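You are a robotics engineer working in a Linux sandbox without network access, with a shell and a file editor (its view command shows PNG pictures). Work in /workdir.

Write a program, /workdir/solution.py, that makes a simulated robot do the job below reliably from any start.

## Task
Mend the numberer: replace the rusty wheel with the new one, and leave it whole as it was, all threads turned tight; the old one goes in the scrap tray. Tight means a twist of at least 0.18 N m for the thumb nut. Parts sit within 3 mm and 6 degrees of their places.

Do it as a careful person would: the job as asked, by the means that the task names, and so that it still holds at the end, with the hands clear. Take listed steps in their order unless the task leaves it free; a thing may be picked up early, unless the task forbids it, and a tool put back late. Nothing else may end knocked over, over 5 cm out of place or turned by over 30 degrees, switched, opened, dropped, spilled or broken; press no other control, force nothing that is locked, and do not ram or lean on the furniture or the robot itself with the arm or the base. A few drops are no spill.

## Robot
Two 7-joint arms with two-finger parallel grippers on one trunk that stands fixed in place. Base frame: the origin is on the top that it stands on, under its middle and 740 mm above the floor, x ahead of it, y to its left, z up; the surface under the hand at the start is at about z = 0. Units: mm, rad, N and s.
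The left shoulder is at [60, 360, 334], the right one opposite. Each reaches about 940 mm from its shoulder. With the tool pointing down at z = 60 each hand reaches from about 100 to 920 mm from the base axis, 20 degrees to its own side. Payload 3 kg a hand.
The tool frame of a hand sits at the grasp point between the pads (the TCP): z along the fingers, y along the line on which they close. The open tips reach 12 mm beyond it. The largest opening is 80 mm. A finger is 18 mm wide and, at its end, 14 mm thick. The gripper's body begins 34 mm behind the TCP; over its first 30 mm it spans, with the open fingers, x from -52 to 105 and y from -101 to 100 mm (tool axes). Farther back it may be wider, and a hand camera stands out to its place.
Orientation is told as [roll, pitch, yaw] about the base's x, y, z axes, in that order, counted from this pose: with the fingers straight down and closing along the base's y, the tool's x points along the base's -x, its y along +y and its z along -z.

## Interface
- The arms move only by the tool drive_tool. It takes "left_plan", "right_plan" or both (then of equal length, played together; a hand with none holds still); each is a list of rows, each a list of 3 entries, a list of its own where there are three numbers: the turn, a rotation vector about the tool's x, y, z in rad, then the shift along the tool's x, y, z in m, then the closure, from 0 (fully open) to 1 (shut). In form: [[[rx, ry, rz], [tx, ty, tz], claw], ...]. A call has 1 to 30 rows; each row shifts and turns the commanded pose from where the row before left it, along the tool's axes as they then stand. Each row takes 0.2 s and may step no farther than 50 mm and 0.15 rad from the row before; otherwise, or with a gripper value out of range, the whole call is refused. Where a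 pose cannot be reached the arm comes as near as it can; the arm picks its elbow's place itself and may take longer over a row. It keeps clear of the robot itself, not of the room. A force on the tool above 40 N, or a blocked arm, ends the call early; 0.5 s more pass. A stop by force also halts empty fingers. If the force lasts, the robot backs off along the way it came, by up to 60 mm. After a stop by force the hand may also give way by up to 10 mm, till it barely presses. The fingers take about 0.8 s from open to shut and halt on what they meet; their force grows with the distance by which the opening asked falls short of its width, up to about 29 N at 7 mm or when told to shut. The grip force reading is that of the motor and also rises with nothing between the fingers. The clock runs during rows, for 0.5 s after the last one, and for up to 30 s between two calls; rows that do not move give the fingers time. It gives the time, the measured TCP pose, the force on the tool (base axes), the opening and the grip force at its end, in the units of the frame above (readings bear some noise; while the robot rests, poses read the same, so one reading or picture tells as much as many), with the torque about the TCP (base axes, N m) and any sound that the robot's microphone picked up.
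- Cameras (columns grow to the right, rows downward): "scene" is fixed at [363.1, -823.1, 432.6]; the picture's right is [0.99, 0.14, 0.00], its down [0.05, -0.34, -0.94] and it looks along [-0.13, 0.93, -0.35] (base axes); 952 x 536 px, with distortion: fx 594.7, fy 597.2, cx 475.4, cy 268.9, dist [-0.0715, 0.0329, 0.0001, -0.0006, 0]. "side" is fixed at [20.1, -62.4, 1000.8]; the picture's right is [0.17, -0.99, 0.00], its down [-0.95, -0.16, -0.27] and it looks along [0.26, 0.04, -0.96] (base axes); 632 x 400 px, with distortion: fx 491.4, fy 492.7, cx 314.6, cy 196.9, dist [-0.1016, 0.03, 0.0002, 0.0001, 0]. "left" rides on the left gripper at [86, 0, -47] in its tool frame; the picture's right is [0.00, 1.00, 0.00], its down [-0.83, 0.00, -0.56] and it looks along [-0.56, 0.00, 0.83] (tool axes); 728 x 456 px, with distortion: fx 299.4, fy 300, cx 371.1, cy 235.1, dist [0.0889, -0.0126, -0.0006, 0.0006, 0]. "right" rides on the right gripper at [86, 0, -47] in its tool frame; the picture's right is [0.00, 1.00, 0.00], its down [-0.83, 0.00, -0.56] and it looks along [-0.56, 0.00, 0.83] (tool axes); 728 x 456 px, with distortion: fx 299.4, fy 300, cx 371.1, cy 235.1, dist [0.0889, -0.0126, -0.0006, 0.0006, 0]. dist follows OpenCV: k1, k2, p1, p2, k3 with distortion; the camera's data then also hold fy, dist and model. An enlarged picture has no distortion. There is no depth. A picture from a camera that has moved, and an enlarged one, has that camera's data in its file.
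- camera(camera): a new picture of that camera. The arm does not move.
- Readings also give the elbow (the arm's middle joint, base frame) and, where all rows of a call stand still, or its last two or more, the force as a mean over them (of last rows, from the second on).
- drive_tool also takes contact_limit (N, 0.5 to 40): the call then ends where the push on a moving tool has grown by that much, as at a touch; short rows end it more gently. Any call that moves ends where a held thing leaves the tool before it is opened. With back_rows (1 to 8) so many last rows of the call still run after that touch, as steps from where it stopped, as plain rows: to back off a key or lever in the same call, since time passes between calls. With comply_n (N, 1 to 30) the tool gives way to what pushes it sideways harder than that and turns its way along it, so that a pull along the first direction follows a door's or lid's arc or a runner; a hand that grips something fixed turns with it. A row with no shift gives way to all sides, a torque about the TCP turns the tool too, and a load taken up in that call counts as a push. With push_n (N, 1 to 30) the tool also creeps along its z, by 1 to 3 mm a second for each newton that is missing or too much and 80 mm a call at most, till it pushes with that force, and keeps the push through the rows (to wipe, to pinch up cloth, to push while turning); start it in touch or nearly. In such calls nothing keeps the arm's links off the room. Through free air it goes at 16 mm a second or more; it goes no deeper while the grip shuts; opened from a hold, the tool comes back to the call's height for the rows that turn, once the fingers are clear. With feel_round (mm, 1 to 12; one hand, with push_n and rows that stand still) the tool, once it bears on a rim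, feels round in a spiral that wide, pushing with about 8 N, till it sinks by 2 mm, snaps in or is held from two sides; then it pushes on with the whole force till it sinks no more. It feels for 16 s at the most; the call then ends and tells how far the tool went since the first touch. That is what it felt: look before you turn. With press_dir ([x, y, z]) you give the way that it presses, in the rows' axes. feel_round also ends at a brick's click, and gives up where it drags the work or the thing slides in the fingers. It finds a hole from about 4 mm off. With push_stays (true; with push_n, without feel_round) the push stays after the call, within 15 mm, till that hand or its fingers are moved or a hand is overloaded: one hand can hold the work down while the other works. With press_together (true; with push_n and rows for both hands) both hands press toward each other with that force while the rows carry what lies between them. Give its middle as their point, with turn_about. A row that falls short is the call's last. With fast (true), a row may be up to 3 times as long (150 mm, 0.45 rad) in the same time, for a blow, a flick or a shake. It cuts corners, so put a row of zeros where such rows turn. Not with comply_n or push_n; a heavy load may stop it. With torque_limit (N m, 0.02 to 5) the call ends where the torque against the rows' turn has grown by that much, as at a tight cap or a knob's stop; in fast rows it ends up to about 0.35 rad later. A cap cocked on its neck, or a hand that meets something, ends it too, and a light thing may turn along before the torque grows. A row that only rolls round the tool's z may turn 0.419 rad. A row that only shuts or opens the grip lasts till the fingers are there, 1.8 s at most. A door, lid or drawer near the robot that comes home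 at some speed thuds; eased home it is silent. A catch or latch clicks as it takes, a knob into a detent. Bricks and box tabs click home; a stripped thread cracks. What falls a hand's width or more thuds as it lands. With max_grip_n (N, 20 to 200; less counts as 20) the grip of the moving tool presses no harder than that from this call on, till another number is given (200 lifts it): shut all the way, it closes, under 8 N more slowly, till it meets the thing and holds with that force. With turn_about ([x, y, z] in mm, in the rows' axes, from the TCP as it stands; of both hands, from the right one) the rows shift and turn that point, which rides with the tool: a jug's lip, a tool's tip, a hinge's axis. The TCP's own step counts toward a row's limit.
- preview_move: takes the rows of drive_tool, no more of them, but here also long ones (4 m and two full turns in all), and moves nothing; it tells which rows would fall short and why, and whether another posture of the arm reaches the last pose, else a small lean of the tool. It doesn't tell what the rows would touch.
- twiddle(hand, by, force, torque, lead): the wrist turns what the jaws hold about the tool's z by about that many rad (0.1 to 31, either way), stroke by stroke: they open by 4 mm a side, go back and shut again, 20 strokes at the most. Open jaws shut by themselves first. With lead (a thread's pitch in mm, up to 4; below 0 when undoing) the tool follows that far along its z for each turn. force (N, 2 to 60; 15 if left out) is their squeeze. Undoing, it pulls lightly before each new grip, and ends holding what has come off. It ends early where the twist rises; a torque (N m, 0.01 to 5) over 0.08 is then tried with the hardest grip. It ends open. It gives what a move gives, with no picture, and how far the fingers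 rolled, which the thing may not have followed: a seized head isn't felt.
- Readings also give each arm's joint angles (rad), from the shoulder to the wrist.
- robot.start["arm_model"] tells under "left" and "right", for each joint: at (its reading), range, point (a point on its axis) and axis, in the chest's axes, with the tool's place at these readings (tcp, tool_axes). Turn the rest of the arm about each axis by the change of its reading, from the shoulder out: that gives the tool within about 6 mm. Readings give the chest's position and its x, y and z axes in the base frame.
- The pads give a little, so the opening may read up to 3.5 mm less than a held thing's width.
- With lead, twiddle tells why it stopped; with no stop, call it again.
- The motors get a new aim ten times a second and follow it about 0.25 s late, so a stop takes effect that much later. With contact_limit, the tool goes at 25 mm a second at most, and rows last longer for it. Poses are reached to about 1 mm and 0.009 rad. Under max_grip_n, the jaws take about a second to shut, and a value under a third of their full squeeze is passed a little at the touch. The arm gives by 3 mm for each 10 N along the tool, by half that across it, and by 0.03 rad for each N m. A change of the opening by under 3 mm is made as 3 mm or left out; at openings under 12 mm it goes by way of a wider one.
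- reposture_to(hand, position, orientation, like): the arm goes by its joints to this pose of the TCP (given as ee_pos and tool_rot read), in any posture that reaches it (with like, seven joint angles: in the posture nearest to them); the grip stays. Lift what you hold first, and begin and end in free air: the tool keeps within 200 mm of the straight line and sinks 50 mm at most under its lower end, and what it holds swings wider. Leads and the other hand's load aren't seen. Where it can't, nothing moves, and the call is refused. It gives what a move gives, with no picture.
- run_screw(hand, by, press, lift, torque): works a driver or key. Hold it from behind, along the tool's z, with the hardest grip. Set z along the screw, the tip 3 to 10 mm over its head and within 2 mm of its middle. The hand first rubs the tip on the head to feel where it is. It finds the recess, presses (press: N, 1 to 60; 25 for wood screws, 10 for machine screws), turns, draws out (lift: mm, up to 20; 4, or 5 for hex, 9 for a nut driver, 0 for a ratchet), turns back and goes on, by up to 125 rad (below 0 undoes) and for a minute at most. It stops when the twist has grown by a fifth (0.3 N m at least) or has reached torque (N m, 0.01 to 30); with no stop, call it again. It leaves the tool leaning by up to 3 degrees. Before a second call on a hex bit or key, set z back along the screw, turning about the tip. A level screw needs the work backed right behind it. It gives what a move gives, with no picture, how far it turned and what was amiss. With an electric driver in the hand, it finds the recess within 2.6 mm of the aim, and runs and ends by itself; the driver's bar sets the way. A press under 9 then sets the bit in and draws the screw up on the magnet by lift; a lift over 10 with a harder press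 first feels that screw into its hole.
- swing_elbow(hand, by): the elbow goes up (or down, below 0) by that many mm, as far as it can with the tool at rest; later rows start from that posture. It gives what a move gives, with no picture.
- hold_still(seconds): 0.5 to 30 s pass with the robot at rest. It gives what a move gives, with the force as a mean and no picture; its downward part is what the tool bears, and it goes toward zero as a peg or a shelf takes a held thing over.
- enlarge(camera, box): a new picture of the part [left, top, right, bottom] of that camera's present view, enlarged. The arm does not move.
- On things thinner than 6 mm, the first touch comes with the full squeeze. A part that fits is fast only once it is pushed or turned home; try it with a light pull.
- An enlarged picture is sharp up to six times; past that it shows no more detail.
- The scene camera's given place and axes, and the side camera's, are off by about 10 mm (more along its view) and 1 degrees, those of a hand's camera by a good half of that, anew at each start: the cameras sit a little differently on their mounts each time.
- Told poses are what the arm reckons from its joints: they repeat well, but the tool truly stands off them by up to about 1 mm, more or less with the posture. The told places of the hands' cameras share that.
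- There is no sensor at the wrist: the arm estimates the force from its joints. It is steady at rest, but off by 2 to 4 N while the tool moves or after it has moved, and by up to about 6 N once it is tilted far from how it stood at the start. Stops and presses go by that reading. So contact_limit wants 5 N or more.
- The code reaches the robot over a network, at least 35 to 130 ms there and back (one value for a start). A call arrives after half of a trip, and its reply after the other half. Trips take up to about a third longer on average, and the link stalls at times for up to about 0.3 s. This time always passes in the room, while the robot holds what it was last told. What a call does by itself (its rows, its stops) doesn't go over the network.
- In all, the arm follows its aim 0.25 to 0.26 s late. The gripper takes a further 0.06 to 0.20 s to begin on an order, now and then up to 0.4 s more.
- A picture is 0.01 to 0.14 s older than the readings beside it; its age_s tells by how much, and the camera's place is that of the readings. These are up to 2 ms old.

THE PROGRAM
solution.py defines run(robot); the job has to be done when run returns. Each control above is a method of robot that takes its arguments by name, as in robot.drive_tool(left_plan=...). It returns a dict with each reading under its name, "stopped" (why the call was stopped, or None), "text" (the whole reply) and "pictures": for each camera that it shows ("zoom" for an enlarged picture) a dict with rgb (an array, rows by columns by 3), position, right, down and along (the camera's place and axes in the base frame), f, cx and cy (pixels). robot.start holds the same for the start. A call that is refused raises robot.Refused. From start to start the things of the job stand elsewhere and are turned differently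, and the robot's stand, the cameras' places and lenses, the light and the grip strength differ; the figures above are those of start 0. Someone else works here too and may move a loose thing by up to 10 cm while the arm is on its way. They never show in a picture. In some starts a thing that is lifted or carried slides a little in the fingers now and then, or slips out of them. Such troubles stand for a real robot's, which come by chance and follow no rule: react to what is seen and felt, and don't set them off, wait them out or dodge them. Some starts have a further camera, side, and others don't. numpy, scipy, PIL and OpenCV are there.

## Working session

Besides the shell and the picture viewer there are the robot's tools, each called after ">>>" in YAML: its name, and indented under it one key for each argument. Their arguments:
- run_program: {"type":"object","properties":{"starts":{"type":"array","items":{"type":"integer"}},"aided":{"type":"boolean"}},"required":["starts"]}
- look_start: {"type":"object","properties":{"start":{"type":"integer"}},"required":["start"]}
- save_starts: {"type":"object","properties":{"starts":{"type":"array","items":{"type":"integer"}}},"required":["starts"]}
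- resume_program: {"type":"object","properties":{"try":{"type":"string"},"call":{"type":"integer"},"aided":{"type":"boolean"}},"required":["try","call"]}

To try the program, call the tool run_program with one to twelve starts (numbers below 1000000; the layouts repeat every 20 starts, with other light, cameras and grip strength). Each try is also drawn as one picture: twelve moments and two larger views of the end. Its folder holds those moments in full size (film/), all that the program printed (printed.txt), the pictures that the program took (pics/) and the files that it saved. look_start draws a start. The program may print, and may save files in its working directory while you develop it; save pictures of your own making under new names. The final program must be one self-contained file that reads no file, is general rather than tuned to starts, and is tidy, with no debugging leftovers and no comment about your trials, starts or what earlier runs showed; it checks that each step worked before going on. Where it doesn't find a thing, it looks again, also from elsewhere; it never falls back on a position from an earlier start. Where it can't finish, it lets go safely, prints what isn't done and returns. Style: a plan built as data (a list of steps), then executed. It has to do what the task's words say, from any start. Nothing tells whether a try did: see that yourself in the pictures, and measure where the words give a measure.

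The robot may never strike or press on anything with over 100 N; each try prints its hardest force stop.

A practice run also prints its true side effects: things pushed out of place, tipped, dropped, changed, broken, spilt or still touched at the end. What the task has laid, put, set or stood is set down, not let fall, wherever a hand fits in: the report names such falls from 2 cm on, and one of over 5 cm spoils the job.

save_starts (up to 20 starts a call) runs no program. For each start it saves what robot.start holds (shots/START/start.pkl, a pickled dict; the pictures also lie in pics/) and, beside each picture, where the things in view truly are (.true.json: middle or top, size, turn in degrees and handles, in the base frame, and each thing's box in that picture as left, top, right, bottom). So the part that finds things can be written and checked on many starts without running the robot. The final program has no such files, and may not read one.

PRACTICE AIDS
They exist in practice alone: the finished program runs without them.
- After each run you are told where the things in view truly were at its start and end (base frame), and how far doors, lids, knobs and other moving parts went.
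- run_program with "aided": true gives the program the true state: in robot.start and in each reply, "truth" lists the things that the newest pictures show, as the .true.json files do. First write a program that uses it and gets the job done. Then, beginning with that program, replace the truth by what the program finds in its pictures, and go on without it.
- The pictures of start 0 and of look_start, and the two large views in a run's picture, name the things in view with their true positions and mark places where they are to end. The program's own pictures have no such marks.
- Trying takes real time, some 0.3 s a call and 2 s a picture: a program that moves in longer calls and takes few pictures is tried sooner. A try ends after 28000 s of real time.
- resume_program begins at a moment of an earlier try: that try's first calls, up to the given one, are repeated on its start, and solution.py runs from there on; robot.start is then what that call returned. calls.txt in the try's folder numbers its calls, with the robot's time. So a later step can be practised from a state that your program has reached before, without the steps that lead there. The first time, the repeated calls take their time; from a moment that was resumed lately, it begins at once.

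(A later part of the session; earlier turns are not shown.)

```bash
cd /workdir; python3 -c "
import json,pickle,glob
for i in range(20):
    s=pickle.load(open(f'shots/{i}/start.pkl','rb'))
    d={}
    for f in glob.glob(f'shots/{i}/pics/*.true.json'):
        t=json.load(open(f))
        t=t if isinstance(t,list) else t.get('things',t)
        for o in t: d[json.dumps({k:v for k,v in o.items() if k!='box'})]=1
    print(i,list(s['pictures']),s['pictures']['scene']['position'],s['pictures']['side']['position'], s['left_ee_pos'],s['right_ee_pos'],s['chest position'] if 'chest position' in s else '')
    for k in sorted(d): print('   ',k)
"
```

```text
0 ['scene', 'right', 'left', 'side'] [ 363.1 -823.1  432.6] [  20.1  -62.4 1000.8] [519.1, 243.9, 377.6] [478.1, -197.3, 304.6] [-0.1, 0.0, 333.9]
    {"name": "brass bridge", "centre": [306.0, -75.0, 96.0], "size": [30.0, 78.0, 9.0], "yaw": -90.0, "tilt": 0, "foot_top_z": [91.0, 100.0]}
    {"name": "numberer leaflet", "centre": [553.0, -175.0, 133.0], "size": [420.0, 193.0, 265.0], "yaw": -91.0, "tilt": 0, "foot_top_z": [0.0, 265.0]}
    {"name": "rusty wheel", "centre": [285.0, -75.0, 60.0], "size": [47.0, 45.0, 12.0], "yaw": -90.0, "tilt": 0, "foot_top_z": [54.0, 66.0]}
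    {"name": "scrap tray", "centre": [368.0, 188.0, 16.0], "size": [140.0, 110.0, 32.0], "yaw": -61.0, "tilt": 0, "foot_top_z": [0.0, 32.0]}
    {"name": "scrap tray", "top": [368.0, 188.0, 4.0], "size": [134.0, 104.0], "yaw": -61.0}
    {"name": "thumb nut", "centre": [285.0, -75.0, 108.0], "size": [30.0, 30.0, 17.0], "yaw": -90.0, "tilt": 0, "foot_top_z": [100.0, 117.0]}
    {"name": "wheel", "centre": [285.0, -75.0, 36.0], "size": [47.0, 45.0, 12.0], "yaw": -90.0, "tilt": 0, "foot_top_z": [30.0, 42.0]}
    {"name": "wheel", "centre": [285.0, -75.0, 48.0], "size": [47.0, 45.0, 12.0], "yaw": -90.0, "tilt": 0, "foot_top_z": [42.0, 54.0]}
    {"name": "wheel", "centre": [285.0, -75.0, 72.0], "size": [47.0, 45.0, 12.0], "yaw": -90.0, "tilt": 0, "foot_top_z": [66.0, 78.0]}
    {"name": "wheel", "centre": [285.0, -75.0, 84.0], "size": [47.0, 45.0, 12.0], "yaw": -90.0, "tilt": 0, "foot_top_z": [78.0, 90.0]}
    {"name": "wheel", "centre": [285.0, 45.0, 6.0], "size": [47.0, 45.0, 12.0], "yaw": 158.0, "tilt": 0, "foot_top_z": [0.0, 12.0]}
1 ['scene', 'right', 'left', 'side'] [ 507.7 -838.2  388.7] [ -11.4 -239.5 1026.7] [521.7, 231.1, 392.0] [583.2, -300.4, 325.5] [-0.1, 0.1, 334.0]
    {"name": "brass bridge", "centre": [356.0, -75.0, 96.0], "size": [30.0, 78.0, 9.0], "yaw": -90.0, "tilt": 0, "foot_top_z": [91.0, 100.0]}
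    {"name": "numberer leaflet", "centre": [615.0, 9.0, 133.0], "size": [420.0, 193.0, 265.0], "yaw": -91.0, "tilt": 0, "foot_top_z": [0.0, 265.0]}
    {"name": "rusty wheel", "centre": [335.0, -75.0, 60.0], "size": [47.0, 45.0, 12.0], "yaw": -90.0, "tilt": 0, "foot_top_z": [54.0, 66.0]}
    {"name": "scrap tray", "centre": [398.0, 217.0, 16.0], "size": [140.0, 110.0, 32.0], "yaw": -128.0, "tilt": 0, "foot_top_z": [0.0, 32.0]}
    {"name": "scrap tray", "top": [398.0, 217.0, 4.0], "size": [134.0, 104.0], "yaw": -128.0}
    {"name": "thumb nut", "centre": [335.0, -75.0, 108.0], "size": [30.0, 30.0, 17.0], "yaw": -90.0, "tilt": 0, "foot_top_z": [100.0, 117.0]}
    {"name": "wheel", "centre": [179.0, -102.0, 6.0], "size": [47.0, 45.0, 12.0], "yaw": -23.0, "tilt": 0, "foot_top_z": [0.0, 12.0]}
    {"name": "wheel", "centre": [335.0, -75.0, 36.0], "size": [47.0, 45.0, 12.0], "yaw": -90.0, "tilt": 0, "foot_top_z": [30.0, 42.0]}
    {"name": "wheel", "centre": [335.0, -75.0, 48.0], "size": [47.0, 45.0, 12.0], "yaw": -90.0, "tilt": 0, "foot_top_z": [42.0, 54.0]}
    {"name": "wheel", "centre": [335.0, -75.0, 72.0], "size": [47.0, 45.0, 12.0], "yaw": -90.0, "tilt": 0, "foot_top_z": [66.0, 78.0]}
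    {"name": "wheel", "centre": [335.0, -75.0, 84.0], "size": [47.0, 45.0, 12.0], "yaw": -90.0, "tilt": 0, "foot_top_z": [78.0, 90.0]}
2 ['scene', 'right', 'left', 'side'] [ 487.  -768.2  434.8] [ 118.2 -253.   969.6] [588.8, 196.9, 330.2] [473.3, -299.2, 298.3] [-0.1, -0.0, 334.0]
    {"name": "brass bridge", "centre": [356.0, -75.0, 96.0], "size": [30.0, 78.0, 9.0], "yaw": -90.0, "tilt": 0, "foot_top_z": [91.0, 100.0]}
    {"name": "numberer leaflet", "centre": [577.0, 29.0, 133.0], "size": [420.0, 193.0, 265.0], "yaw": -80.0, "tilt": 0, "foot_top_z": [0.0, 265.0]}
    {"name": "rusty wheel", "centre": [335.0, -75.0, 60.0], "size": [47.0, 45.0, 12.0], "yaw": -90.0, "tilt": 0, "foot_top_z": [54.0, 66.0]}
    {"name": "scrap tray", "top": [234.0, 200.0, 4.0], "size": [134.0, 104.0], "yaw": -118.0}
    {"name": "thumb nut", "centre": [335.0, -75.0, 108.0], "size": [30.0, 30.0, 17.0], "yaw": -90.0, "tilt": 0, "foot_top_z": [100.0, 117.0]}
    {"name": "wheel", "centre": [289.0, -205.0, 6.0], "size": [47.0, 45.0, 12.0], "yaw": -162.0, "tilt": 0, "foot_top_z": [0.0, 12.0]}
    {"name": "wheel", "centre": [335.0, -75.0, 36.0], "size": [47.0, 45.0, 12.0], "yaw": -90.0, "tilt": 0, "foot_top_z": [30.0, 42.0]}
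    {"name": "wheel", "centre": [335.0, -75.0, 48.0], "size": [47.0, 45.0, 12.0], "yaw": -90.0, "tilt": 0, "foot_top_z": [42.0, 54.0]}
    {"name": "wheel", "centre": [335.0, -75.0, 72.0], "size": [47.0, 45.0, 12.0], "yaw": -90.0, "tilt": 0, "foot_top_z": [66.0, 78.0]}
    {"name": "wheel", "centre": [335.0, -75.0, 84.0], "size": [47.0, 45.0, 12.0], "yaw": -90.0, "tilt": 0, "foot_top_z": [78.0, 90.0]}
3 ['scene', 'right', 'left', 'side'] [ -10.7 -548.7  582.3] [ 563.8 -937.3  750.3] [547.5, 145.0, 364.2] [559.4, -216.5, 302.7] [0.1, -0.2, 334.0]
    {"name": "brass bridge", "centre": [406.0, -75.0, 96.0], "size": [30.0, 78.0, 9.0], "yaw": -90.0, "tilt": 0, "foot_top_z": [91.0, 100.0]}
    {"name": "numberer leaflet", "centre": [659.0, -55.0, 133.0], "size": [420.0, 193.0, 265.0], "yaw": -94.0, "tilt": 0, "foot_top_z": [0.0, 265.0]}
    {"name": "rusty wheel", "centre": [385.0, -75.0, 60.0], "size": [47.0, 45.0, 12.0], "yaw": -90.0, "tilt": 0, "foot_top_z": [54.0, 66.0]}
    {"name": "scrap tray", "centre": [469.0, 200.0, 16.0], "size": [140.0, 110.0, 32.0], "yaw": -92.0, "tilt": 0, "foot_top_z": [0.0, 32.0]}
    {"name": "scrap tray", "top": [469.0, 200.0, 4.0], "size": [134.0, 104.0], "yaw": -92.0}
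    {"name": "thumb nut", "centre": [385.0, -75.0, 108.0], "size": [30.0, 30.0, 17.0], "yaw": -90.0, "tilt": 0, "foot_top_z": [100.0, 117.0]}
    {"name": "wheel", "centre": [385.0, -75.0, 36.0], "size": [47.0, 45.0, 12.0], "yaw": -90.0, "tilt": 0, "foot_top_z": [30.0, 42.0]}
    {"name": "wheel", "centre": [385.0, -75.0, 48.0], "size": [47.0, 45.0, 12.0], "yaw": -90.0, "tilt": 0, "foot_top_z": [42.0, 54.0]}
    {"name": "wheel", "centre": [385.0, -75.0, 72.0], "size": [47.0, 45.0, 12.0], "yaw": -90.0, "tilt": 0, "foot_top_z": [66.0, 78.0]}
    {"name": "wheel", "centre": [385.0, -75.0, 84.0], "size": [47.0, 45.0, 12.0], "yaw": -90.0, "tilt": 0, "foot_top_z": [78.0, 90.0]}
    {"name": "wheel", "centre": [500.0, -72.0, 6.0], "size": [47.0, 45.0, 12.0], "yaw": 62.0, "tilt": 0, "foot_top_z": [0.0, 12.0]}
4 ['scene', 'right', 'left', 'side'] [  450.5 -1191.8   554.9] [  73.9 -305.5 1035.5] [631.7, 251.8, 372.1] [602.5, -312.7, 307.3] [0.1, 0.1, 334.2]
    {"name": "brass bridge", "centre": [356.0, -75.0, 96.0], "size": [30.0, 78.0, 9.0], "yaw": -90.0, "tilt": 0, "foot_top_z": [91.0, 100.0]}
    {"name": "numberer leaflet", "centre": [585.0, -65.0, 133.0], "size": [420.0, 193.0, 265.0], "yaw": -81.0, "tilt": 0, "foot_top_z": [0.0, 265.0]}
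    {"name": "rusty wheel", "centre": [335.0, -75.0, 60.0], "size": [47.0, 45.0, 12.0], "yaw": -90.0, "tilt": 0, "foot_top_z": [54.0, 66.0]}
    {"name": "scrap tray", "top": [253.0, 229.0, 4.0], "size": [134.0, 104.0], "yaw": -118.0}
    {"name": "thumb nut", "centre": [335.0, -75.0, 108.0], "size": [30.0, 30.0, 17.0], "yaw": -90.0, "tilt": 0, "foot_top_z": [100.0, 117.0]}
    {"name": "wheel", "centre": [159.0, -87.0, 6.0], "size": [47.0, 45.0, 12.0], "yaw": -33.0, "tilt": 0, "foot_top_z": [0.0, 12.0]}
    {"name": "wheel", "centre": [335.0, -75.0, 36.0], "size": [47.0, 45.0, 12.0], "yaw": -90.0, "tilt": 0, "foot_top_z": [30.0, 42.0]}
    {"name": "wheel", "centre": [335.0, -75.0, 48.0], "size": [47.0, 45.0, 12.0], "yaw": -90.0, "tilt": 0, "foot_top_z": [42.0, 54.0]}
    {"name": "wheel", "centre": [335.0, -75.0, 72.0], "size": [47.0, 45.0, 12.0], "yaw": -90.0, "tilt": 0, "foot_top_z": [66.0, 78.0]}
    {"name": "wheel", "centre": [335.0, -75.0, 84.0], "size": [47.0, 45.0, 12.0], "yaw": -90.0, "tilt": 0, "foot_top_z": [78.0, 90.0]}
5 ['scene', 'right', 'left', 'side'] [ 517.1 -815.5  383.5] [ -20.5  123.7 1009.6] [562.3, 158.4, 355.1] [573.1, -234.7, 292.5] [0.0, -0.1, 334.3]
    {"name": "brass bridge", "centre": [406.0, -75.0, 96.0], "size": [30.0, 78.0, 9.0], "yaw": -90.0, "tilt": 0, "foot_top_z": [91.0, 100.0]}
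    {"name": "numberer leaflet", "centre": [660.0, -145.0, 133.0], "size": [420.0, 193.0, 265.0], "yaw": -93.0, "tilt": 0, "foot_top_z": [0.0, 265.0]}
    {"name": "rusty wheel", "centre": [385.0, -75.0, 60.0], "size": [47.0, 45.0, 12.0], "yaw": -90.0, "tilt": 0, "foot_top_z": [54.0, 66.0]}
    {"name": "scrap tray", "centre": [486.0, 193.0, 16.0], "size": [140.0, 110.0, 32.0], "yaw": -53.0, "tilt": 0, "foot_top_z": [0.0, 32.0]}
    {"name": "scrap tray", "top": [486.0, 193.0, 4.0], "size": [134.0, 104.0], "yaw": -53.0}
    {"name": "thumb nut", "centre": [385.0, -75.0, 108.0], "size": [30.0, 30.0, 17.0], "yaw": -90.0, "tilt": 0, "foot_top_z": [100.0, 117.0]}
    {"name": "wheel", "centre": [229.0, -129.0, 6.0], "size": [47.0, 45.0, 12.0], "yaw": 16.0, "tilt": 0, "foot_top_z": [0.0, 12.0]}
    {"name": "wheel", "centre": [385.0, -75.0, 36.0], "size": [47.0, 45.0, 12.0], "yaw": -90.0, "tilt": 0, "foot_top_z": [30.0, 42.0]}
    {"name": "wheel", "centre": [385.0, -75.0, 48.0], "size": [47.0, 45.0, 12.0], "yaw": -90.0, "tilt": 0, "foot_top_z": [42.0, 54.0]}
    {"name": "wheel", "centre": [385.0, -75.0, 72.0], "size": [47.0, 45.0, 12.0], "yaw": -90.0, "tilt": 0, "foot_top_z": [66.0, 78.0]}
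    {"name": "wheel", "centre": [385.0, -75.0, 84.0], "size": [47.0, 45.0, 12.0], "yaw": -90.0, "tilt": 0, "foot_top_z": [78.0, 90.0]}
6 ['scene', 'right', 'left', 'side'] [ 571.3 -854.6  409. ] [ 105.9 -255.2 1027.6] [594.0, 196.5, 397.6] [456.4, -358.4, 335.1] [-0.2, 0.1, 334.0]
    {"name": "brass bridge", "centre": [356.0, -75.0, 96.0], "size": [30.0, 78.0, 9.0], "yaw": -90.0, "tilt": 0, "foot_top_z": [91.0, 100.0]}
    {"name": "numberer leaflet", "centre": [576.0, -57.0, 133.0], "size": [420.0, 193.0, 265.0], "yaw": -79.0, "tilt": 0, "foot_top_z": [0.0, 265.0]}
    {"name": "rusty wheel", "centre": [335.0, -75.0, 60.0], "size": [47.0, 45.0, 12.0], "yaw": -90.0, "tilt": 0, "foot_top_z": [54.0, 66.0]}
    {"name": "scrap tray", "top": [266.0, 165.0, 4.0], "size": [134.0, 104.0], "yaw": -107.0}
    {"name": "thumb nut", "centre": [335.0, -75.0, 108.0], "size": [30.0, 30.0, 17.0], "yaw": -90.0, "tilt": 0, "foot_top_z": [100.0, 117.0]}
    {"name": "wheel", "centre": [256.0, -203.0, 6.0], "size": [47.0, 45.0, 12.0], "yaw": 120.0, "tilt": 0, "foot_top_z": [0.0, 12.0]}
    {"name": "wheel", "centre": [335.0, -75.0, 36.0], "size": [47.0, 45.0, 12.0], "yaw": -90.0, "tilt": 0, "foot_top_z": [30.0, 42.0]}
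    {"name": "wheel", "centre": [335.0, -75.0, 48.0], "size": [47.0, 45.0, 12.0], "yaw": -90.0, "tilt": 0, "foot_top_z": [42.0, 54.0]}
    {"name": "wheel", "centre": [335.0, -75.0, 72.0], "size": [47.0, 45.0, 12.0], "yaw": -90.0, "tilt": 0, "foot_top_z": [66.0, 78.0]}
    {"name": "wheel", "centre": [335.0, -75.0, 84.0], "size": [47.0, 45.0, 12.0], "yaw": -90.0, "tilt": 0, "foot_top_z": [78.0, 90.0]}
7 ['scene', 'right', 'left', 'side'] [ 613.9 -786.4  533.3] [ -47.6  134.5 1025.9] [527.2, 85.8, 361.2] [588.3, -328.8, 356.4] [0.0, 0.1, 334.0]
    {"name": "brass bridge", "centre": [356.0, -75.0, 96.0], "size": [30.0, 78.0, 9.0], "yaw": -90.0, "tilt": 0, "foot_top_z": [91.0, 100.0]}
    {"name": "numberer leaflet", "centre": [571.0, -116.0, 133.0], "size": [420.0, 193.0, 265.0], "yaw": -95.0, "tilt": 0, "foot_top_z": [0.0, 265.0]}
    {"name": "rusty wheel", "centre": [335.0, -75.0, 60.0], "size": [47.0, 45.0, 12.0], "yaw": -90.0, "tilt": 0, "foot_top_z": [54.0, 66.0]}
    {"name": "scrap tray", "top": [217.0, 212.0, 4.0], "size": [134.0, 104.0], "yaw": -87.0}
    {"name": "thumb nut", "centre": [335.0, -75.0, 108.0], "size": [30.0, 30.0, 17.0], "yaw": -90.0, "tilt": 0, "foot_top_z": [100.0, 117.0]}
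    {"name": "wheel", "centre": [270.0, -228.0, 6.0], "size": [47.0, 45.0, 12.0], "yaw": 45.0, "tilt": 0, "foot_top_z": [0.0, 12.0]}
    {"name": "wheel", "centre": [335.0, -75.0, 36.0], "size": [47.0, 45.0, 12.0], "yaw": -90.0, "tilt": 0, "foot_top_z": [30.0, 42.0]}
    {"name": "wheel", "centre": [335.0, -75.0, 48.0], "size": [47.0, 45.0, 12.0], "yaw": -90.0, "tilt": 0, "foot_top_z": [42.0, 54.0]}
    {"name": "wheel", "centre": [335.0, -75.0, 72.0], "size": [47.0, 45.0, 12.0], "yaw": -90.0, "tilt": 0, "foot_top_z": [66.0, 78.0]}
    {"name": "wheel", "centre": [335.0, -75.0, 84.0], "size": [47.0, 45.0, 12.0], "yaw": -90.0, "tilt": 0, "foot_top_z": [78.0, 90.0]}
8 ['scene', 'right', 'left', 'side'] [  569.9 -1014.    637.5] [ 59.5 174.9 974.3] [570.1, 186.8, 364.8] [490.1, -273.6, 304.9] [0.1, -0.1, 333.9]
    {"name": "brass bridge", "centre": [306.0, -75.0, 96.0], "size": [30.0, 78.0, 9.0], "yaw": -90.0, "tilt": 0, "foot_top_z": [91.0, 100.0]}
    {"name": "numberer leaflet", "centre": [569.0, -19.0, 133.0], "size": [420.0, 193.0, 265.0], "yaw": -88.0, "tilt": 0, "foot_top_z": [0.0, 265.0]}
    {"name": "rusty wheel", "centre": [285.0, -75.0, 60.0], "size": [47.0, 45.0, 12.0], "yaw": -90.0, "tilt": 0, "foot_top_z": [54.0, 66.0]}
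    {"name": "scrap tray", "top": [247.0, 258.0, 4.0], "size": [134.0, 104.0], "yaw": -93.0}
    {"name": "thumb nut", "centre": [285.0, -75.0, 108.0], "size": [30.0, 30.0, 17.0], "yaw": -90.0, "tilt": 0, "foot_top_z": [100.0, 117.0]}
    {"name": "wheel", "centre": [285.0, -75.0, 36.0], "size": [47.0, 45.0, 12.0], "yaw": -90.0, "tilt": 0, "foot_top_z": [30.0, 42.0]}
    {"name": "wheel", "centre": [285.0, -75.0, 48.0], "size": [47.0, 45.0, 12.0], "yaw": -90.0, "tilt": 0, "foot_top_z": [42.0, 54.0]}
    {"name": "wheel", "centre": [285.0, -75.0, 72.0], "size": [47.0, 45.0, 12.0], "yaw": -90.0, "tilt": 0, "foot_top_z": [66.0, 78.0]}
    {"name": "wheel", "centre": [285.0, -75.0, 84.0], "size": [47.0, 45.0, 12.0], "yaw": -90.0, "tilt": 0, "foot_top_z": [78.0, 90.0]}
    {"name": "wheel", "centre": [298.0, -181.0, 6.0], "size": [47.0, 45.0, 12.0], "yaw": 133.0, "tilt": 0, "foot_top_z": [0.0, 12.0]}
9 ['scene', 'right', 'left', 'side'] [  670.9 -1435.8   812. ] [  86.6 -127.9 1007.8] [530.6, 125.6, 362.9] [535.0, -305.9, 362.6] [-0.0, 0.0, 334.1]
    {"name": "brass bridge", "centre": [406.0, -75.0, 96.0], "size": [30.0, 78.0, 9.0], "yaw": -90.0, "tilt": 0, "foot_top_z": [91.0, 100.0]}
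    {"name": "numberer leaflet", "centre": [635.0, -61.0, 133.0], "size": [420.0, 193.0, 265.0], "yaw": -83.0, "tilt": 0, "foot_top_z": [0.0, 265.0]}
    {"name": "rusty wheel", "centre": [385.0, -75.0, 60.0], "size": [47.0, 45.0, 12.0], "yaw": -90.0, "tilt": 0, "foot_top_z": [54.0, 66.0]}
    {"name": "scrap tray", "centre": [307.0, 196.0, 16.0], "size": [140.0, 110.0, 32.0], "yaw": -72.0, "tilt": 0, "foot_top_z": [0.0, 32.0]}
    {"name": "scrap tray", "top": [307.0, 196.0, 4.0], "size": [134.0, 104.0], "yaw": -72.0}
    {"name": "thumb nut", "centre": [385.0, -75.0, 108.0], "size": [30.0, 30.0, 17.0], "yaw": -90.0, "tilt": 0, "foot_top_z": [100.0, 117.0]}
    {"name": "wheel", "centre": [385.0, -75.0, 36.0], "size": [47.0, 45.0, 12.0], "yaw": -90.0, "tilt": 0, "foot_top_z": [30.0, 42.0]}
< truncated lines 112-122 >
....0, 117.0]}
    {"name": "wheel", "centre": [199.0, -150.0, 6.0], "size": [47.0, 45.0, 12.0], "yaw": 82.0, "tilt": 0, "foot_top_z": [0.0, 12.0]}
    {"name": "wheel", "centre": [335.0, -75.0, 36.0], "size": [47.0, 45.0, 12.0], "yaw": -90.0, "tilt": 0, "foot_top_z": [30.0, 42.0]}
    {"name": "wheel", "centre": [335.0, -75.0, 48.0], "size": [47.0, 45.0, 12.0], "yaw": -90.0, "tilt": 0, "foot_top_z": [42.0, 54.0]}
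    {"name": "wheel", "centre": [335.0, -75.0, 72.0], "size": [47.0, 45.0, 12.0], "yaw": -90.0, "tilt": 0, "foot_top_z": [66.0, 78.0]}
    {"name": "wheel", "centre": [335.0, -75.0, 84.0], "size": [47.0, 45.0, 12.0], "yaw": -90.0, "tilt": 0, "foot_top_z": [78.0, 90.0]}
11 ['scene', 'right', 'left', 'side'] [ 596.4 -767.7  398.3] [  65.8   75.9 1032.7] [639.9, 235.0, 384.6] [479.3, -210.0, 356.0] [-0.1, 0.0, 333.9]
    {"name": "brass bridge", "centre": [406.0, -25.0, 96.0], "size": [30.0, 78.0, 9.0], "yaw": -90.0, "tilt": 0, "foot_top_z": [91.0, 100.0]}
    {"name": "numberer leaflet", "centre": [582.0, 97.0, 133.0], "size": [420.0, 193.0, 265.0], "yaw": -93.0, "tilt": 0, "foot_top_z": [0.0, 265.0]}
    {"name": "rusty wheel", "centre": [385.0, -25.0, 60.0], "size": [47.0, 45.0, 12.0], "yaw": -90.0, "tilt": 0, "foot_top_z": [54.0, 66.0]}
    {"name": "scrap tray", "top": [351.0, 306.0, 4.0], "size": [134.0, 104.0], "yaw": -90.0}
    {"name": "thumb nut", "centre": [385.0, -25.0, 108.0], "size": [30.0, 30.0, 17.0], "yaw": -90.0, "tilt": 0, "foot_top_z": [100.0, 117.0]}
    {"name": "wheel", "centre": [274.0, -277.0, 6.0], "size": [47.0, 45.0, 12.0], "yaw": 91.0, "tilt": 0, "foot_top_z": [0.0, 12.0]}
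    {"name": "wheel", "centre": [385.0, -25.0, 36.0], "size": [47.0, 45.0, 12.0], "yaw": -90.0, "tilt": 0, "foot_top_z": [30.0, 42.0]}
    {"name": "wheel", "centre": [385.0, -25.0, 48.0], "size": [47.0, 45.0, 12.0], "yaw": -90.0, "tilt": 0, "foot_top_z": [42.0, 54.0]}
    {"name": "wheel", "centre": [385.0, -25.0, 72.0], "size": [47.0, 45.0, 12.0], "yaw": -90.0, "tilt": 0, "foot_top_z": [66.0, 78.0]}
    {"name": "wheel", "centre": [385.0, -25.0, 84.0], "size": [47.0, 45.0, 12.0], "yaw": -90.0, "tilt": 0, "foot_top_z": [78.0, 90.0]}
12 ['scene', 'right', 'left', 'side'] [-245.5  442.4  859.4] [ 371.1  -87.2 1108.2] [624.7, 251.8, 308.3] [544.5, -194.5, 373.9] [0.1, -0.2, 334.1]
    {"name": "brass bridge", "centre": [306.0, -25.0, 96.0], "size": [30.0, 78.0, 9.0], "yaw": -90.0, "tilt": 0, "foot_top_z": [91.0, 100.0]}
    {"name": "numberer leaflet", "centre": [511.0, -110.0, 133.0], "size": [420.0, 193.0, 265.0], "yaw": -77.0, "tilt": 0, "foot_top_z": [0.0, 265.0]}
    {"name": "rusty wheel", "centre": [285.0, -25.0, 60.0], "size": [47.0, 45.0, 12.0], "yaw": -90.0, "tilt": 0, "foot_top_z": [54.0, 66.0]}
    {"name": "scrap tray", "centre": [413.0, 299.0, 16.0], "size": [140.0, 110.0, 32.0], "yaw": -102.0, "tilt": 0, "foot_top_z": [0.0, 32.0]}
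    {"name": "scrap tray", "top": [413.0, 299.0, 4.0], "size": [134.0, 104.0], "yaw": -102.0}
    {"name": "thumb nut", "centre": [285.0, -25.0, 108.0], "size": [30.0, 30.0, 17.0], "yaw": -90.0, "tilt": 0, "foot_top_z": [100.0, 117.0]}
    {"name": "wheel", "centre": [150.0, -210.0, 6.0], "size": [47.0, 45.0, 12.0], "yaw": 15.0, "tilt": 0, "foot_top_z": [0.0, 12.0]}
    {"name": "wheel", "centre": [285.0, -25.0, 36.0], "size": [47.0, 45.0, 12.0], "yaw": -90.0, "tilt": 0, "foot_top_z": [30.0, 42.0]}
    {"name": "wheel", "centre": [285.0, -25.0, 48.0], "size": [47.0, 45.0, 12.0], "yaw": -90.0, "tilt": 0, "foot_top_z": [42.0, 54.0]}
    {"name": "wheel", "centre": [285.0, -25.0, 72.0], "size": [47.0, 45.0, 12.0], "yaw": -90.0, "tilt": 0, "foot_top_z": [66.0, 78.0]}
    {"name": "wheel", "centre": [285.0, -25.0, 84.0], "size": [47.0, 45.0, 12.0], "yaw": -90.0, "tilt": 0, "foot_top_z": [78.0, 90.0]}
13 ['scene', 'right', 'left', 'side'] [  590.8 -1029.9   653.3] [ -55.2  137.1 1325.3] [525.5, 200.0, 302.0] [532.7, -255.1, 350.2] [0.1, -0.0, 334.0]
    {"name": "brass bridge", "centre": [406.0, -75.0, 96.0], "size": [30.0, 78.0, 9.0], "yaw": -90.0, "tilt": 0, "foot_top_z": [91.0, 100.0]}
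    {"name": "numberer leaflet", "centre": [608.0, -125.0, 133.0], "size": [420.0, 193.0, 265.0], "yaw": -88.0, "tilt": 0, "foot_top_z": [0.0, 265.0]}
    {"name": "rusty wheel", "centre": [385.0, -75.0, 60.0], "size": [47.0, 45.0, 12.0], "yaw": -90.0, "tilt": 0, "foot_top_z": [54.0, 66.0]}
    {"name": "scrap tray", "centre": [369.0, 265.0, 16.0], "size": [140.0, 110.0, 32.0], "yaw": -69.0, "tilt": 0, "foot_top_z": [0.0, 32.0]}
    {"name": "scrap tray", "top": [369.0, 265.0, 4.0], "size": [134.0, 104.0], "yaw": -69.0}
    {"name": "thumb nut", "centre": [385.0, -75.0, 108.0], "size": [30.0, 30.0, 17.0], "yaw": -90.0, "tilt": 0, "foot_top_z": [100.0, 117.0]}
    {"name": "wheel", "centre": [385.0, -75.0, 36.0], "size": [47.0, 45.0, 12.0], "yaw": -90.0, "tilt": 0, "foot_top_z": [30.0, 42.0]}
    {"name": "wheel", "centre": [385.0, -75.0, 48.0], "size": [47.0, 45.0, 12.0], "yaw": -90.0, "tilt": 0, "foot_top_z": [42.0, 54.0]}
    {"name": "wheel", "centre": [385.0, -75.0, 72.0], "size": [47.0, 45.0, 12.0], "yaw": -90.0, "tilt": 0, "foot_top_z": [66.0, 78.0]}
    {"name": "wheel", "centre": [385.0, -75.0, 84.0], "size": [47.0, 45.0, 12.0], "yaw": -90.0, "tilt": 0, "foot_top_z": [78.0, 90.0]}
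    {"name": "wheel", "centre": [438.0, -213.0, 6.0], "size": [47.0, 45.0, 12.0], "yaw": -62.0, "tilt": 0, "foot_top_z": [0.0, 12.0]}
14 ['scene', 'right', 'left', 'side'] [-90.   -4.8 879.9] [ 512.9 -804.9  467. ] [641.8, 225.9, 366.2] [538.9, -301.9, 336.6] [-0.1, -0.0, 334.1]
    {"name": "brass bridge", "centre": [406.0, -25.0, 96.0], "size": [30.0, 78.0, 9.0], "yaw": -90.0, "tilt": 0, "foot_top_z": [91.0, 100.0]}
    {"name": "numberer leaflet", "centre": [638.0, -17.0, 133.0], "size": [420.0, 193.0, 265.0], "yaw": -100.0, "tilt": 0, "foot_top_z": [0.0, 265.0]}
    {"name": "rusty wheel", "centre": [385.0, -25.0, 60.0], "size": [47.0, 45.0, 12.0], "yaw": -90.0, "tilt": 0, "foot_top_z": [54.0, 66.0]}
    {"name": "scrap tray", "top": [330.0, 210.0, 4.0], "size": [134.0, 104.0], "yaw": -85.0}
    {"name": "thumb nut", "centre": [385.0, -25.0, 108.0], "size": [30.0, 30.0, 17.0], "yaw": -90.0, "tilt": 0, "foot_top_z": [100.0, 117.0]}
    {"name": "wheel", "centre": [271.0, -181.0, 6.0], "size": [47.0, 45.0, 12.0], "yaw": 59.0, "tilt": 0, "foot_top_z": [0.0, 12.0]}
    {"name": "wheel", "centre": [385.0, -25.0, 36.0], "size": [47.0, 45.0, 12.0], "yaw": -90.0, "tilt": 0, "foot_top_z": [30.0, 42.0]}
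    {"name": "wheel", "centre": [385.0, -25.0, 48.0], "size": [47.0, 45.0, 12.0], "yaw": -90.0, "tilt": 0, "foot_top_z": [42.0, 54.0]}
    {"name": "wheel", "centre": [385.0, -25.0, 72.0], "size": [47.0, 45.0, 12.0], "yaw": -90.0, "tilt": 0, "foot_top_z": [66.0, 78.0]}
    {"name": "wheel", "centre": [385.0, -25.0, 84.0], "size": [47.0, 45.0, 12.0], "yaw": -90.0, "tilt": 0, "foot_top_z": [78.0, 90.0]}
15 ['scene', 'right', 'left', 'side'] [ 662.2 -731.4  538.5] [ 139.2  148.6 1002.7] [653.6, 187.6, 362.2] [527.4, -298.2, 379.1] [-0.2, 0.0, 334.0]
    {"name": "brass bridge", "centre": [406.0, -25.0, 96.0], "size": [30.0, 78.0, 9.0], "yaw": -90.0, "tilt": 0, "foot_top_z": [91.0, 100.0]}
    {"name": "numberer leaflet", "centre": [658.0, -46.0, 133.0], "size": [420.0, 193.0, 265.0], "yaw": -96.0, "tilt": 0, "foot_top_z": [0.0, 265.0]}
    {"name": "rusty wheel", "centre": [385.0, -25.0, 60.0], "size": [47.0, 45.0, 12.0], "yaw": -90.0, "tilt": 0, "foot_top_z": [54.0, 66.0]}
    {"name": "scrap tray", "top": [323.0, 166.0, 4.0], "size": [134.0, 104.0], "yaw": -105.0}
    {"name": "thumb nut", "centre": [385.0, -25.0, 108.0], "size": [30.0, 30.0, 17.0], "yaw": -90.0, "tilt": 0, "foot_top_z": [100.0, 117.0]}
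    {"name": "wheel", "centre": [288.0, -171.0, 6.0], "size": [47.0, 45.0, 12.0], "yaw": -156.0, "tilt": 0, "foot_top_z": [0.0, 12.0]}
    {"name": "wheel", "centre": [385.0, -25.0, 36.0], "size": [47.0, 45.0, 12.0], "yaw": -90.0, "tilt": 0, "foot_top_z": [30.0, 42.0]}
    {"name": "wheel", "centre": [385.0, -25.0, 48.0], "size": [47.0, 45.0, 12.0], "yaw": -90.0, "tilt": 0, "foot_top_z": [42.0, 54.0]}
    {"name": "wheel", "centre": [385.0, -25.0, 72.0], "size": [47.0, 45.0, 12.0], "yaw": -90.0, "tilt": 0, "foot_top_z": [66.0, 78.0]}
    {"name": "wheel", "centre": [385.0, -25.0, 84.0], "size": [47.0, 45.0, 12.0], "yaw": -90.0, "tilt": 0, "foot_top_z": [78.0, 90.0]}
16 ['scene', 'right', 'left', 'side'] [  628.2 -1168.7   433.5] [  98.   -48.2 1035.7] [485.9, 229.2, 360.4] [568.9, -334.6, 375.4] [-0.0, -0.0, 334.1]
    {"name": "brass bridge", "centre": [406.0, -25.0, 96.0], "size": [30.0, 78.0, 9.0], "yaw": -90.0, "tilt": 0, "foot_top_z": [91.0, 100.0]}
    {"name": "numberer leaflet", "centre": [653.0, 42.0, 133.0], "size": [420.0, 193.0, 265.0], "yaw": -90.0, "tilt": 0, "foot_top_z": [0.0, 265.0]}
    {"name": "rusty wheel", "centre": [385.0, -25.0, 60.0], "size": [47.0, 45.0, 12.0], "yaw": -90.0, "tilt": 0, "foot_top_z": [54.0, 66.0]}
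    {"name": "scrap tray", "centre": [373.0, 234.0, 16.0], "size": [140.0, 110.0, 32.0], "yaw": -108.0, "tilt": 0, "foot_top_z": [0.0, 32.0]}
    {"name": "scrap tray", "top": [373.0, 234.0, 4.0], "size": [134.0, 104.0], "yaw": -108.0}
    {"name": "thumb nut", "centre": [385.0, -25.0, 108.0], "size": [30.0, 30.0, 17.0], "yaw": -90.0, "tilt": 0, "foot_top_z": [100.0, 117.0]}
    {"name": "wheel", "centre": [367.0, -228.0, 6.0], "size": [47.0, 45.0, 12.0], "yaw": -72.0, "tilt": 0, "foot_top_z": [0.0, 12.0]}
    {"name": "wheel", "centre": [385.0, -25.0, 36.0], "size": [47.0, 45.0, 12.0], "yaw": -90.0, "tilt": 0, "foot_top_z": [30.0, 42.0]}
    {"name": "wheel", "centre": [385.0, -25.0, 48.0], "size": [47.0, 45.0, 12.0], "yaw": -90.0, "tilt": 0, "foot_top_z": [42.0, 54.0]}
    {"name": "wheel", "centre": [385.0, -25.0, 72.0], "size": [47.0, 45.0, 12.0], "yaw": -90.0, "tilt": 0, "foot_top_z": [66.0, 78.0]}
    {"name": "wheel", "centre": [385.0, -25.0, 84.0], "size": [47.0, 45.0, 12.0], "yaw": -90.0, "tilt": 0, "foot_top_z": [78.0, 90.0]}
17 ['scene', 'right', 'left', 'side'] [ 588.2 -694.6  414.9] [ 60.6 265.1 953.9] [529.3, 246.0, 399.4] [524.0, -203.8, 300.6] [-0.2, 0.1, 334.0]
    {"name": "brass bridge", "centre": [406.0, -25.0, 96.0], "size": [30.0, 78.0, 9.0], "yaw": -90.0, "tilt": 0, "foot_top_z": [91.0, 100.0]}
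    {"name": "numberer leaflet", "centre": [638.0, -47.0, 133.0], "size": [420.0, 193.0, 265.0], "yaw": -98.0, "tilt": 0, "foot_top_z": [0.0, 265.0]}
    {"name": "rusty wheel", "centre": [385.0, -25.0, 60.0], "size": [47.0, 45.0, 12.0], "yaw": -90.0, "tilt": 0, "foot_top_z": [54.0, 66.0]}
    {"name": "scrap tray", "centre": [308.0, 239.0, 16.0], "size": [140.0, 110.0, 32.0], "yaw": -121.0, "tilt": 0, "foot_top_z": [0.0, 32.0]}
    {"name": "scrap tray", "top": [308.0, 239.0, 4.0], "size": [134.0, 104.0], "yaw": -121.0}
    {"name": "thumb nut", "centre": [385.0, -25.0, 108.0], "size": [30.0, 30.0, 17.0], "yaw": -90.0, "tilt": 0, "foot_top_z": [100.0, 117.0]}
    {"name": "wheel", "centre": [258.0, -230.0, 6.0], "size": [47.0, 45.0, 12.0], "yaw": 126.0, "tilt": 0, "foot_top_z": [0.0, 12.0]}
    {"name": "wheel", "centre": [385.0, -25.0, 36.0], "size": [47.0, 45.0, 12.0], "yaw": -90.0, "tilt": 0, "foot_top_z": [30.0, 42.0]}
    {"name": "wheel", "centre": [385.0, -25.0, 48.0], "size": [47.0, 45.0, 12.0], "yaw": -90.0, "tilt": 0, "foot_top_z": [42.0, 54.0]}
    {"name": "wheel", "centre": [385.0, -25.0, 72.0], "size": [47.0, 45.0, 12.0], "yaw": -90.0, "tilt": 0, "foot_top_z": [66.0, 78.0]}
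    {"name": "wheel", "centre": [385.0, -25.0, 84.0], "size": [47.0, 45.0, 12.0], "yaw": -90.0, "tilt": 0, "foot_top_z": [78.0, 90.0]}
18 ['scene', 'right', 'left', 'side'] [ 563.8 -776.8  509.2] [  26.4   90.4 1004.8] [528.8, 159.3, 364.5] [616.9, -291.3, 326.3] [0.0, 0.1, 334.1]
    {"name": "brass bridge", "centre": [406.0, -75.0, 96.0], "size": [30.0, 78.0, 9.0], "yaw": -90.0, "tilt": 0, "foot_top_z": [91.0, 100.0]}
    {"name": "numberer leaflet", "centre": [654.0, -184.0, 133.0], "size": [420.0, 193.0, 265.0], "yaw": -97.0, "tilt": 0, "foot_top_z": [0.0, 265.0]}
    {"name": "rusty wheel", "centre": [385.0, -75.0, 60.0], "size": [47.0, 45.0, 12.0], "yaw": -90.0, "tilt": 0, "foot_top_z": [54.0, 66.0]}
    {"name": "scrap tray", "centre": [281.0, 212.0, 16.0], "size": [140.0, 110.0, 32.0], "yaw": -64.0, "tilt": 0, "foot_top_z": [0.0, 32.0]}
    {"name": "scrap tray", "top": [281.0, 212.0, 4.0], "size": [134.0, 104.0], "yaw": -64.0}
    {"name": "thumb nut", "centre": [385.0, -75.0, 108.0], "size": [30.0, 30.0, 17.0], "yaw": -90.0, "tilt": 0, "foot_top_z": [100.0, 117.0]}
    {"name": "wheel", "centre": [385.0, -75.0, 36.0], "size": [47.0, 45.0, 12.0], "yaw": -90.0, "tilt": 0, "foot_top_z": [30.0, 42.0]}
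    {"name": "wheel", "centre": [385.0, -75.0, 48.0], "size": [47.0, 45.0, 12.0], "yaw": -90.0, "tilt": 0, "foot_top_z": [42.0, 54.0]}
    {"name": "wheel", "centre": [385.0, -75.0, 72.0], "size": [47.0, 45.0, 12.0], "yaw": -90.0, "tilt": 0, "foot_top_z": [66.0, 78.0]}
    {"name": "wheel", "centre": [385.0, -75.0, 84.0], "size": [47.0, 45.0, 12.0], "yaw": -90.0, "tilt": 0, "foot_top_z": [78.0, 90.0]}
    {"name": "wheel", "centre": [392.0, -203.0, 6.0], "size": [47.0, 45.0, 12.0], "yaw": -26.0, "tilt": 0, "foot_top_z": [0.0, 12.0]}
19 ['scene', 'right', 'left', 'side'] [-105.8 -283.1  835.4] [ 178.7  322.6 1366.5] [447.9, 330.1, 307.6] [547.4, -116.2, 331.2] [-0.2, 0.0, 334.0]
    {"name": "brass bridge", "centre": [256.0, 25.0, 96.0], "size": [30.0, 78.0, 9.0], "yaw": -90.0, "tilt": 0, "foot_top_z": [91.0, 100.0]}
    {"name": "numberer leaflet", "centre": [462.0, -71.0, 133.0], "size": [420.0, 193.0, 265.0], "yaw": -97.0, "tilt": 0, "foot_top_z": [0.0, 265.0]}
    {"name": "rusty wheel", "centre": [235.0, 25.0, 60.0], "size": [47.0, 45.0, 12.0], "yaw": -90.0, "tilt": 0, "foot_top_z": [54.0, 66.0]}
    {"name": "scrap tray", "centre": [295.0, 358.0, 16.0], "size": [140.0, 110.0, 32.0], "yaw": -56.0, "tilt": 0, "foot_top_z": [0.0, 32.0]}
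    {"name": "scrap tray", "top": [295.0, 358.0, 4.0], "size": [134.0, 104.0], "yaw": -56.0}
    {"name": "thumb nut", "centre": [235.0, 25.0, 108.0], "size": [30.0, 30.0, 17.0], "yaw": -90.0, "tilt": 0, "foot_top_z": [100.0, 117.0]}
    {"name": "wheel", "centre": [214.0, -82.0, 6.0], "size": [47.0, 45.0, 12.0], "yaw": -38.0, "tilt": 0, "foot_top_z": [0.0, 12.0]}
    {"name": "wheel", "centre": [235.0, 25.0, 36.0], "size": [47.0, 45.0, 12.0], "yaw": -90.0, "tilt": 0, "foot_top_z": [30.0, 42.0]}
    {"name": "wheel", "centre": [235.0, 25.0, 48.0], "size": [47.0, 45.0, 12.0], "yaw": -90.0, "tilt": 0, "foot_top_z": [42.0, 54.0]}
    {"name": "wheel", "centre": [235.0, 25.0, 72.0], "size": [47.0, 45.0, 12.0], "yaw": -90.0, "tilt": 0, "foot_top_z": [66.0, 78.0]}
    {"name": "wheel", "centre": [235.0, 25.0, 84.0], "size": [47.0, 45.0, 12.0], "yaw": -90.0, "tilt": 0, "foot_top_z": [78.0, 90.0]}
```

```bash
cd /workdir; mkdir -p dev; cat > dev/truth.py <<'E'
import json,glob
def truth(i):
    d={}
    for f in sorted(glob.glob(f'/workdir/shots/{i}/pics/*.true.json')):
        for o in json.load(open(f))['things']:
            c=o.get('centre') or o.get('top')
            n=o['name']
            if n=='wheel': n='new' if c[2]<10 else 'wheel%d'%c[2]
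            d[n]=(c,o['yaw'])
    return d
E
python3 -c "
import sys;sys.path.insert(0,'dev')
from truth import *
for i in range(20):
    t=truth(i)
    print(i,'nut',t['thumb nut'][0][:2],'rusty z',t['rusty wheel'][0][2],'new',t.get('new'),'tray',t['scrap tray'][0][:2],t['scrap tray'][1],'leaf',t['numberer leaflet'][0][:2],t['numberer leaflet'][1])
"
python3 -c "
from PIL import Image
W=Image.new('RGB',(4*476,5*268))
for i in range(20):
    W.paste(Image.open(f'shots/{i}/pics/000_scene.png').resize((476,268),Image.LANCZOS),(i%4*476,i//4*268))
W.save('dev/m_scene.png')
W=Image.new('RGB',(4*476,5*300))
for i in range(20):
    W.paste(Image.open(f'shots/{i}/pics/000_side.png').resize((476,300),Image.LANCZOS),(i%4*476,i//4*300))
W.save('dev/m_side.png')
"
```

```text
0 nut [285.0, -75.0] rusty z 60.0 new ([285.0, 45.0, 6.0], 158.0) tray [368.0, 188.0] -61.0 leaf [553.0, -175.0] -91.0
1 nut [335.0, -75.0] rusty z 60.0 new ([179.0, -102.0, 6.0], -23.0) tray [398.0, 217.0] -128.0 leaf [615.0, 9.0] -91.0
2 nut [335.0, -75.0] rusty z 60.0 new ([289.0, -205.0, 6.0], -162.0) tray [234.0, 200.0] -118.0 leaf [577.0, 29.0] -80.0
3 nut [385.0, -75.0] rusty z 60.0 new ([500.0, -72.0, 6.0], 62.0) tray [469.0, 200.0] -92.0 leaf [659.0, -55.0] -94.0
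4 nut [335.0, -75.0] rusty z 60.0 new ([159.0, -87.0, 6.0], -33.0) tray [253.0, 229.0] -118.0 leaf [585.0, -65.0] -81.0
5 nut [385.0, -75.0] rusty z 60.0 new ([229.0, -129.0, 6.0], 16.0) tray [486.0, 193.0] -53.0 leaf [660.0, -145.0] -93.0
6 nut [335.0, -75.0] rusty z 60.0 new ([256.0, -203.0, 6.0], 120.0) tray [266.0, 165.0] -107.0 leaf [576.0, -57.0] -79.0
7 nut [335.0, -75.0] rusty z 60.0 new ([270.0, -228.0, 6.0], 45.0) tray [217.0, 212.0] -87.0 leaf [571.0, -116.0] -95.0
8 nut [285.0, -75.0] rusty z 60.0 new ([298.0, -181.0, 6.0], 133.0) tray [247.0, 258.0] -93.0 leaf [569.0, -19.0] -88.0
9 nut [385.0, -75.0] rusty z 60.0 new ([420.0, -253.0, 6.0], 101.0) tray [307.0, 196.0] -72.0 leaf [635.0, -61.0] -83.0
10 nut [335.0, -75.0] rusty z 60.0 new ([199.0, -150.0, 6.0], 82.0) tray [336.0, 218.0] -122.0 leaf [589.0, -114.0] -101.0
11 nut [385.0, -25.0] rusty z 60.0 new ([274.0, -277.0, 6.0], 91.0) tray [351.0, 306.0] -90.0 leaf [582.0, 97.0] -93.0
12 nut [285.0, -25.0] rusty z 60.0 new ([150.0, -210.0, 6.0], 15.0) tray [413.0, 299.0] -102.0 leaf [511.0, -110.0] -77.0
13 nut [385.0, -75.0] rusty z 60.0 new ([438.0, -213.0, 6.0], -62.0) tray [369.0, 265.0] -69.0 leaf [608.0, -125.0] -88.0
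14 nut [385.0, -25.0] rusty z 60.0 new ([271.0, -181.0, 6.0], 59.0) tray [330.0, 210.0] -85.0 leaf [638.0, -17.0] -100.0
15 nut [385.0, -25.0] rusty z 60.0 new ([288.0, -171.0, 6.0], -156.0) tray [323.0, 166.0] -105.0 leaf [658.0, -46.0] -96.0
16 nut [385.0, -25.0] rusty z 60.0 new ([367.0, -228.0, 6.0], -72.0) tray [373.0, 234.0] -108.0 leaf [653.0, 42.0] -90.0
17 nut [385.0, -25.0] rusty z 60.0 new ([258.0, -230.0, 6.0], 126.0) tray [308.0, 239.0] -121.0 leaf [638.0, -47.0] -98.0
18 nut [385.0, -75.0] rusty z 60.0 new ([392.0, -203.0, 6.0], -26.0) tray [281.0, 212.0] -64.0 leaf [654.0, -184.0] -97.0
19 nut [235.0, 25.0] rusty z 60.0 new ([214.0, -82.0, 6.0], -38.0) tray [295.0, 358.0] -56.0 leaf [462.0, -71.0] -97.0
```

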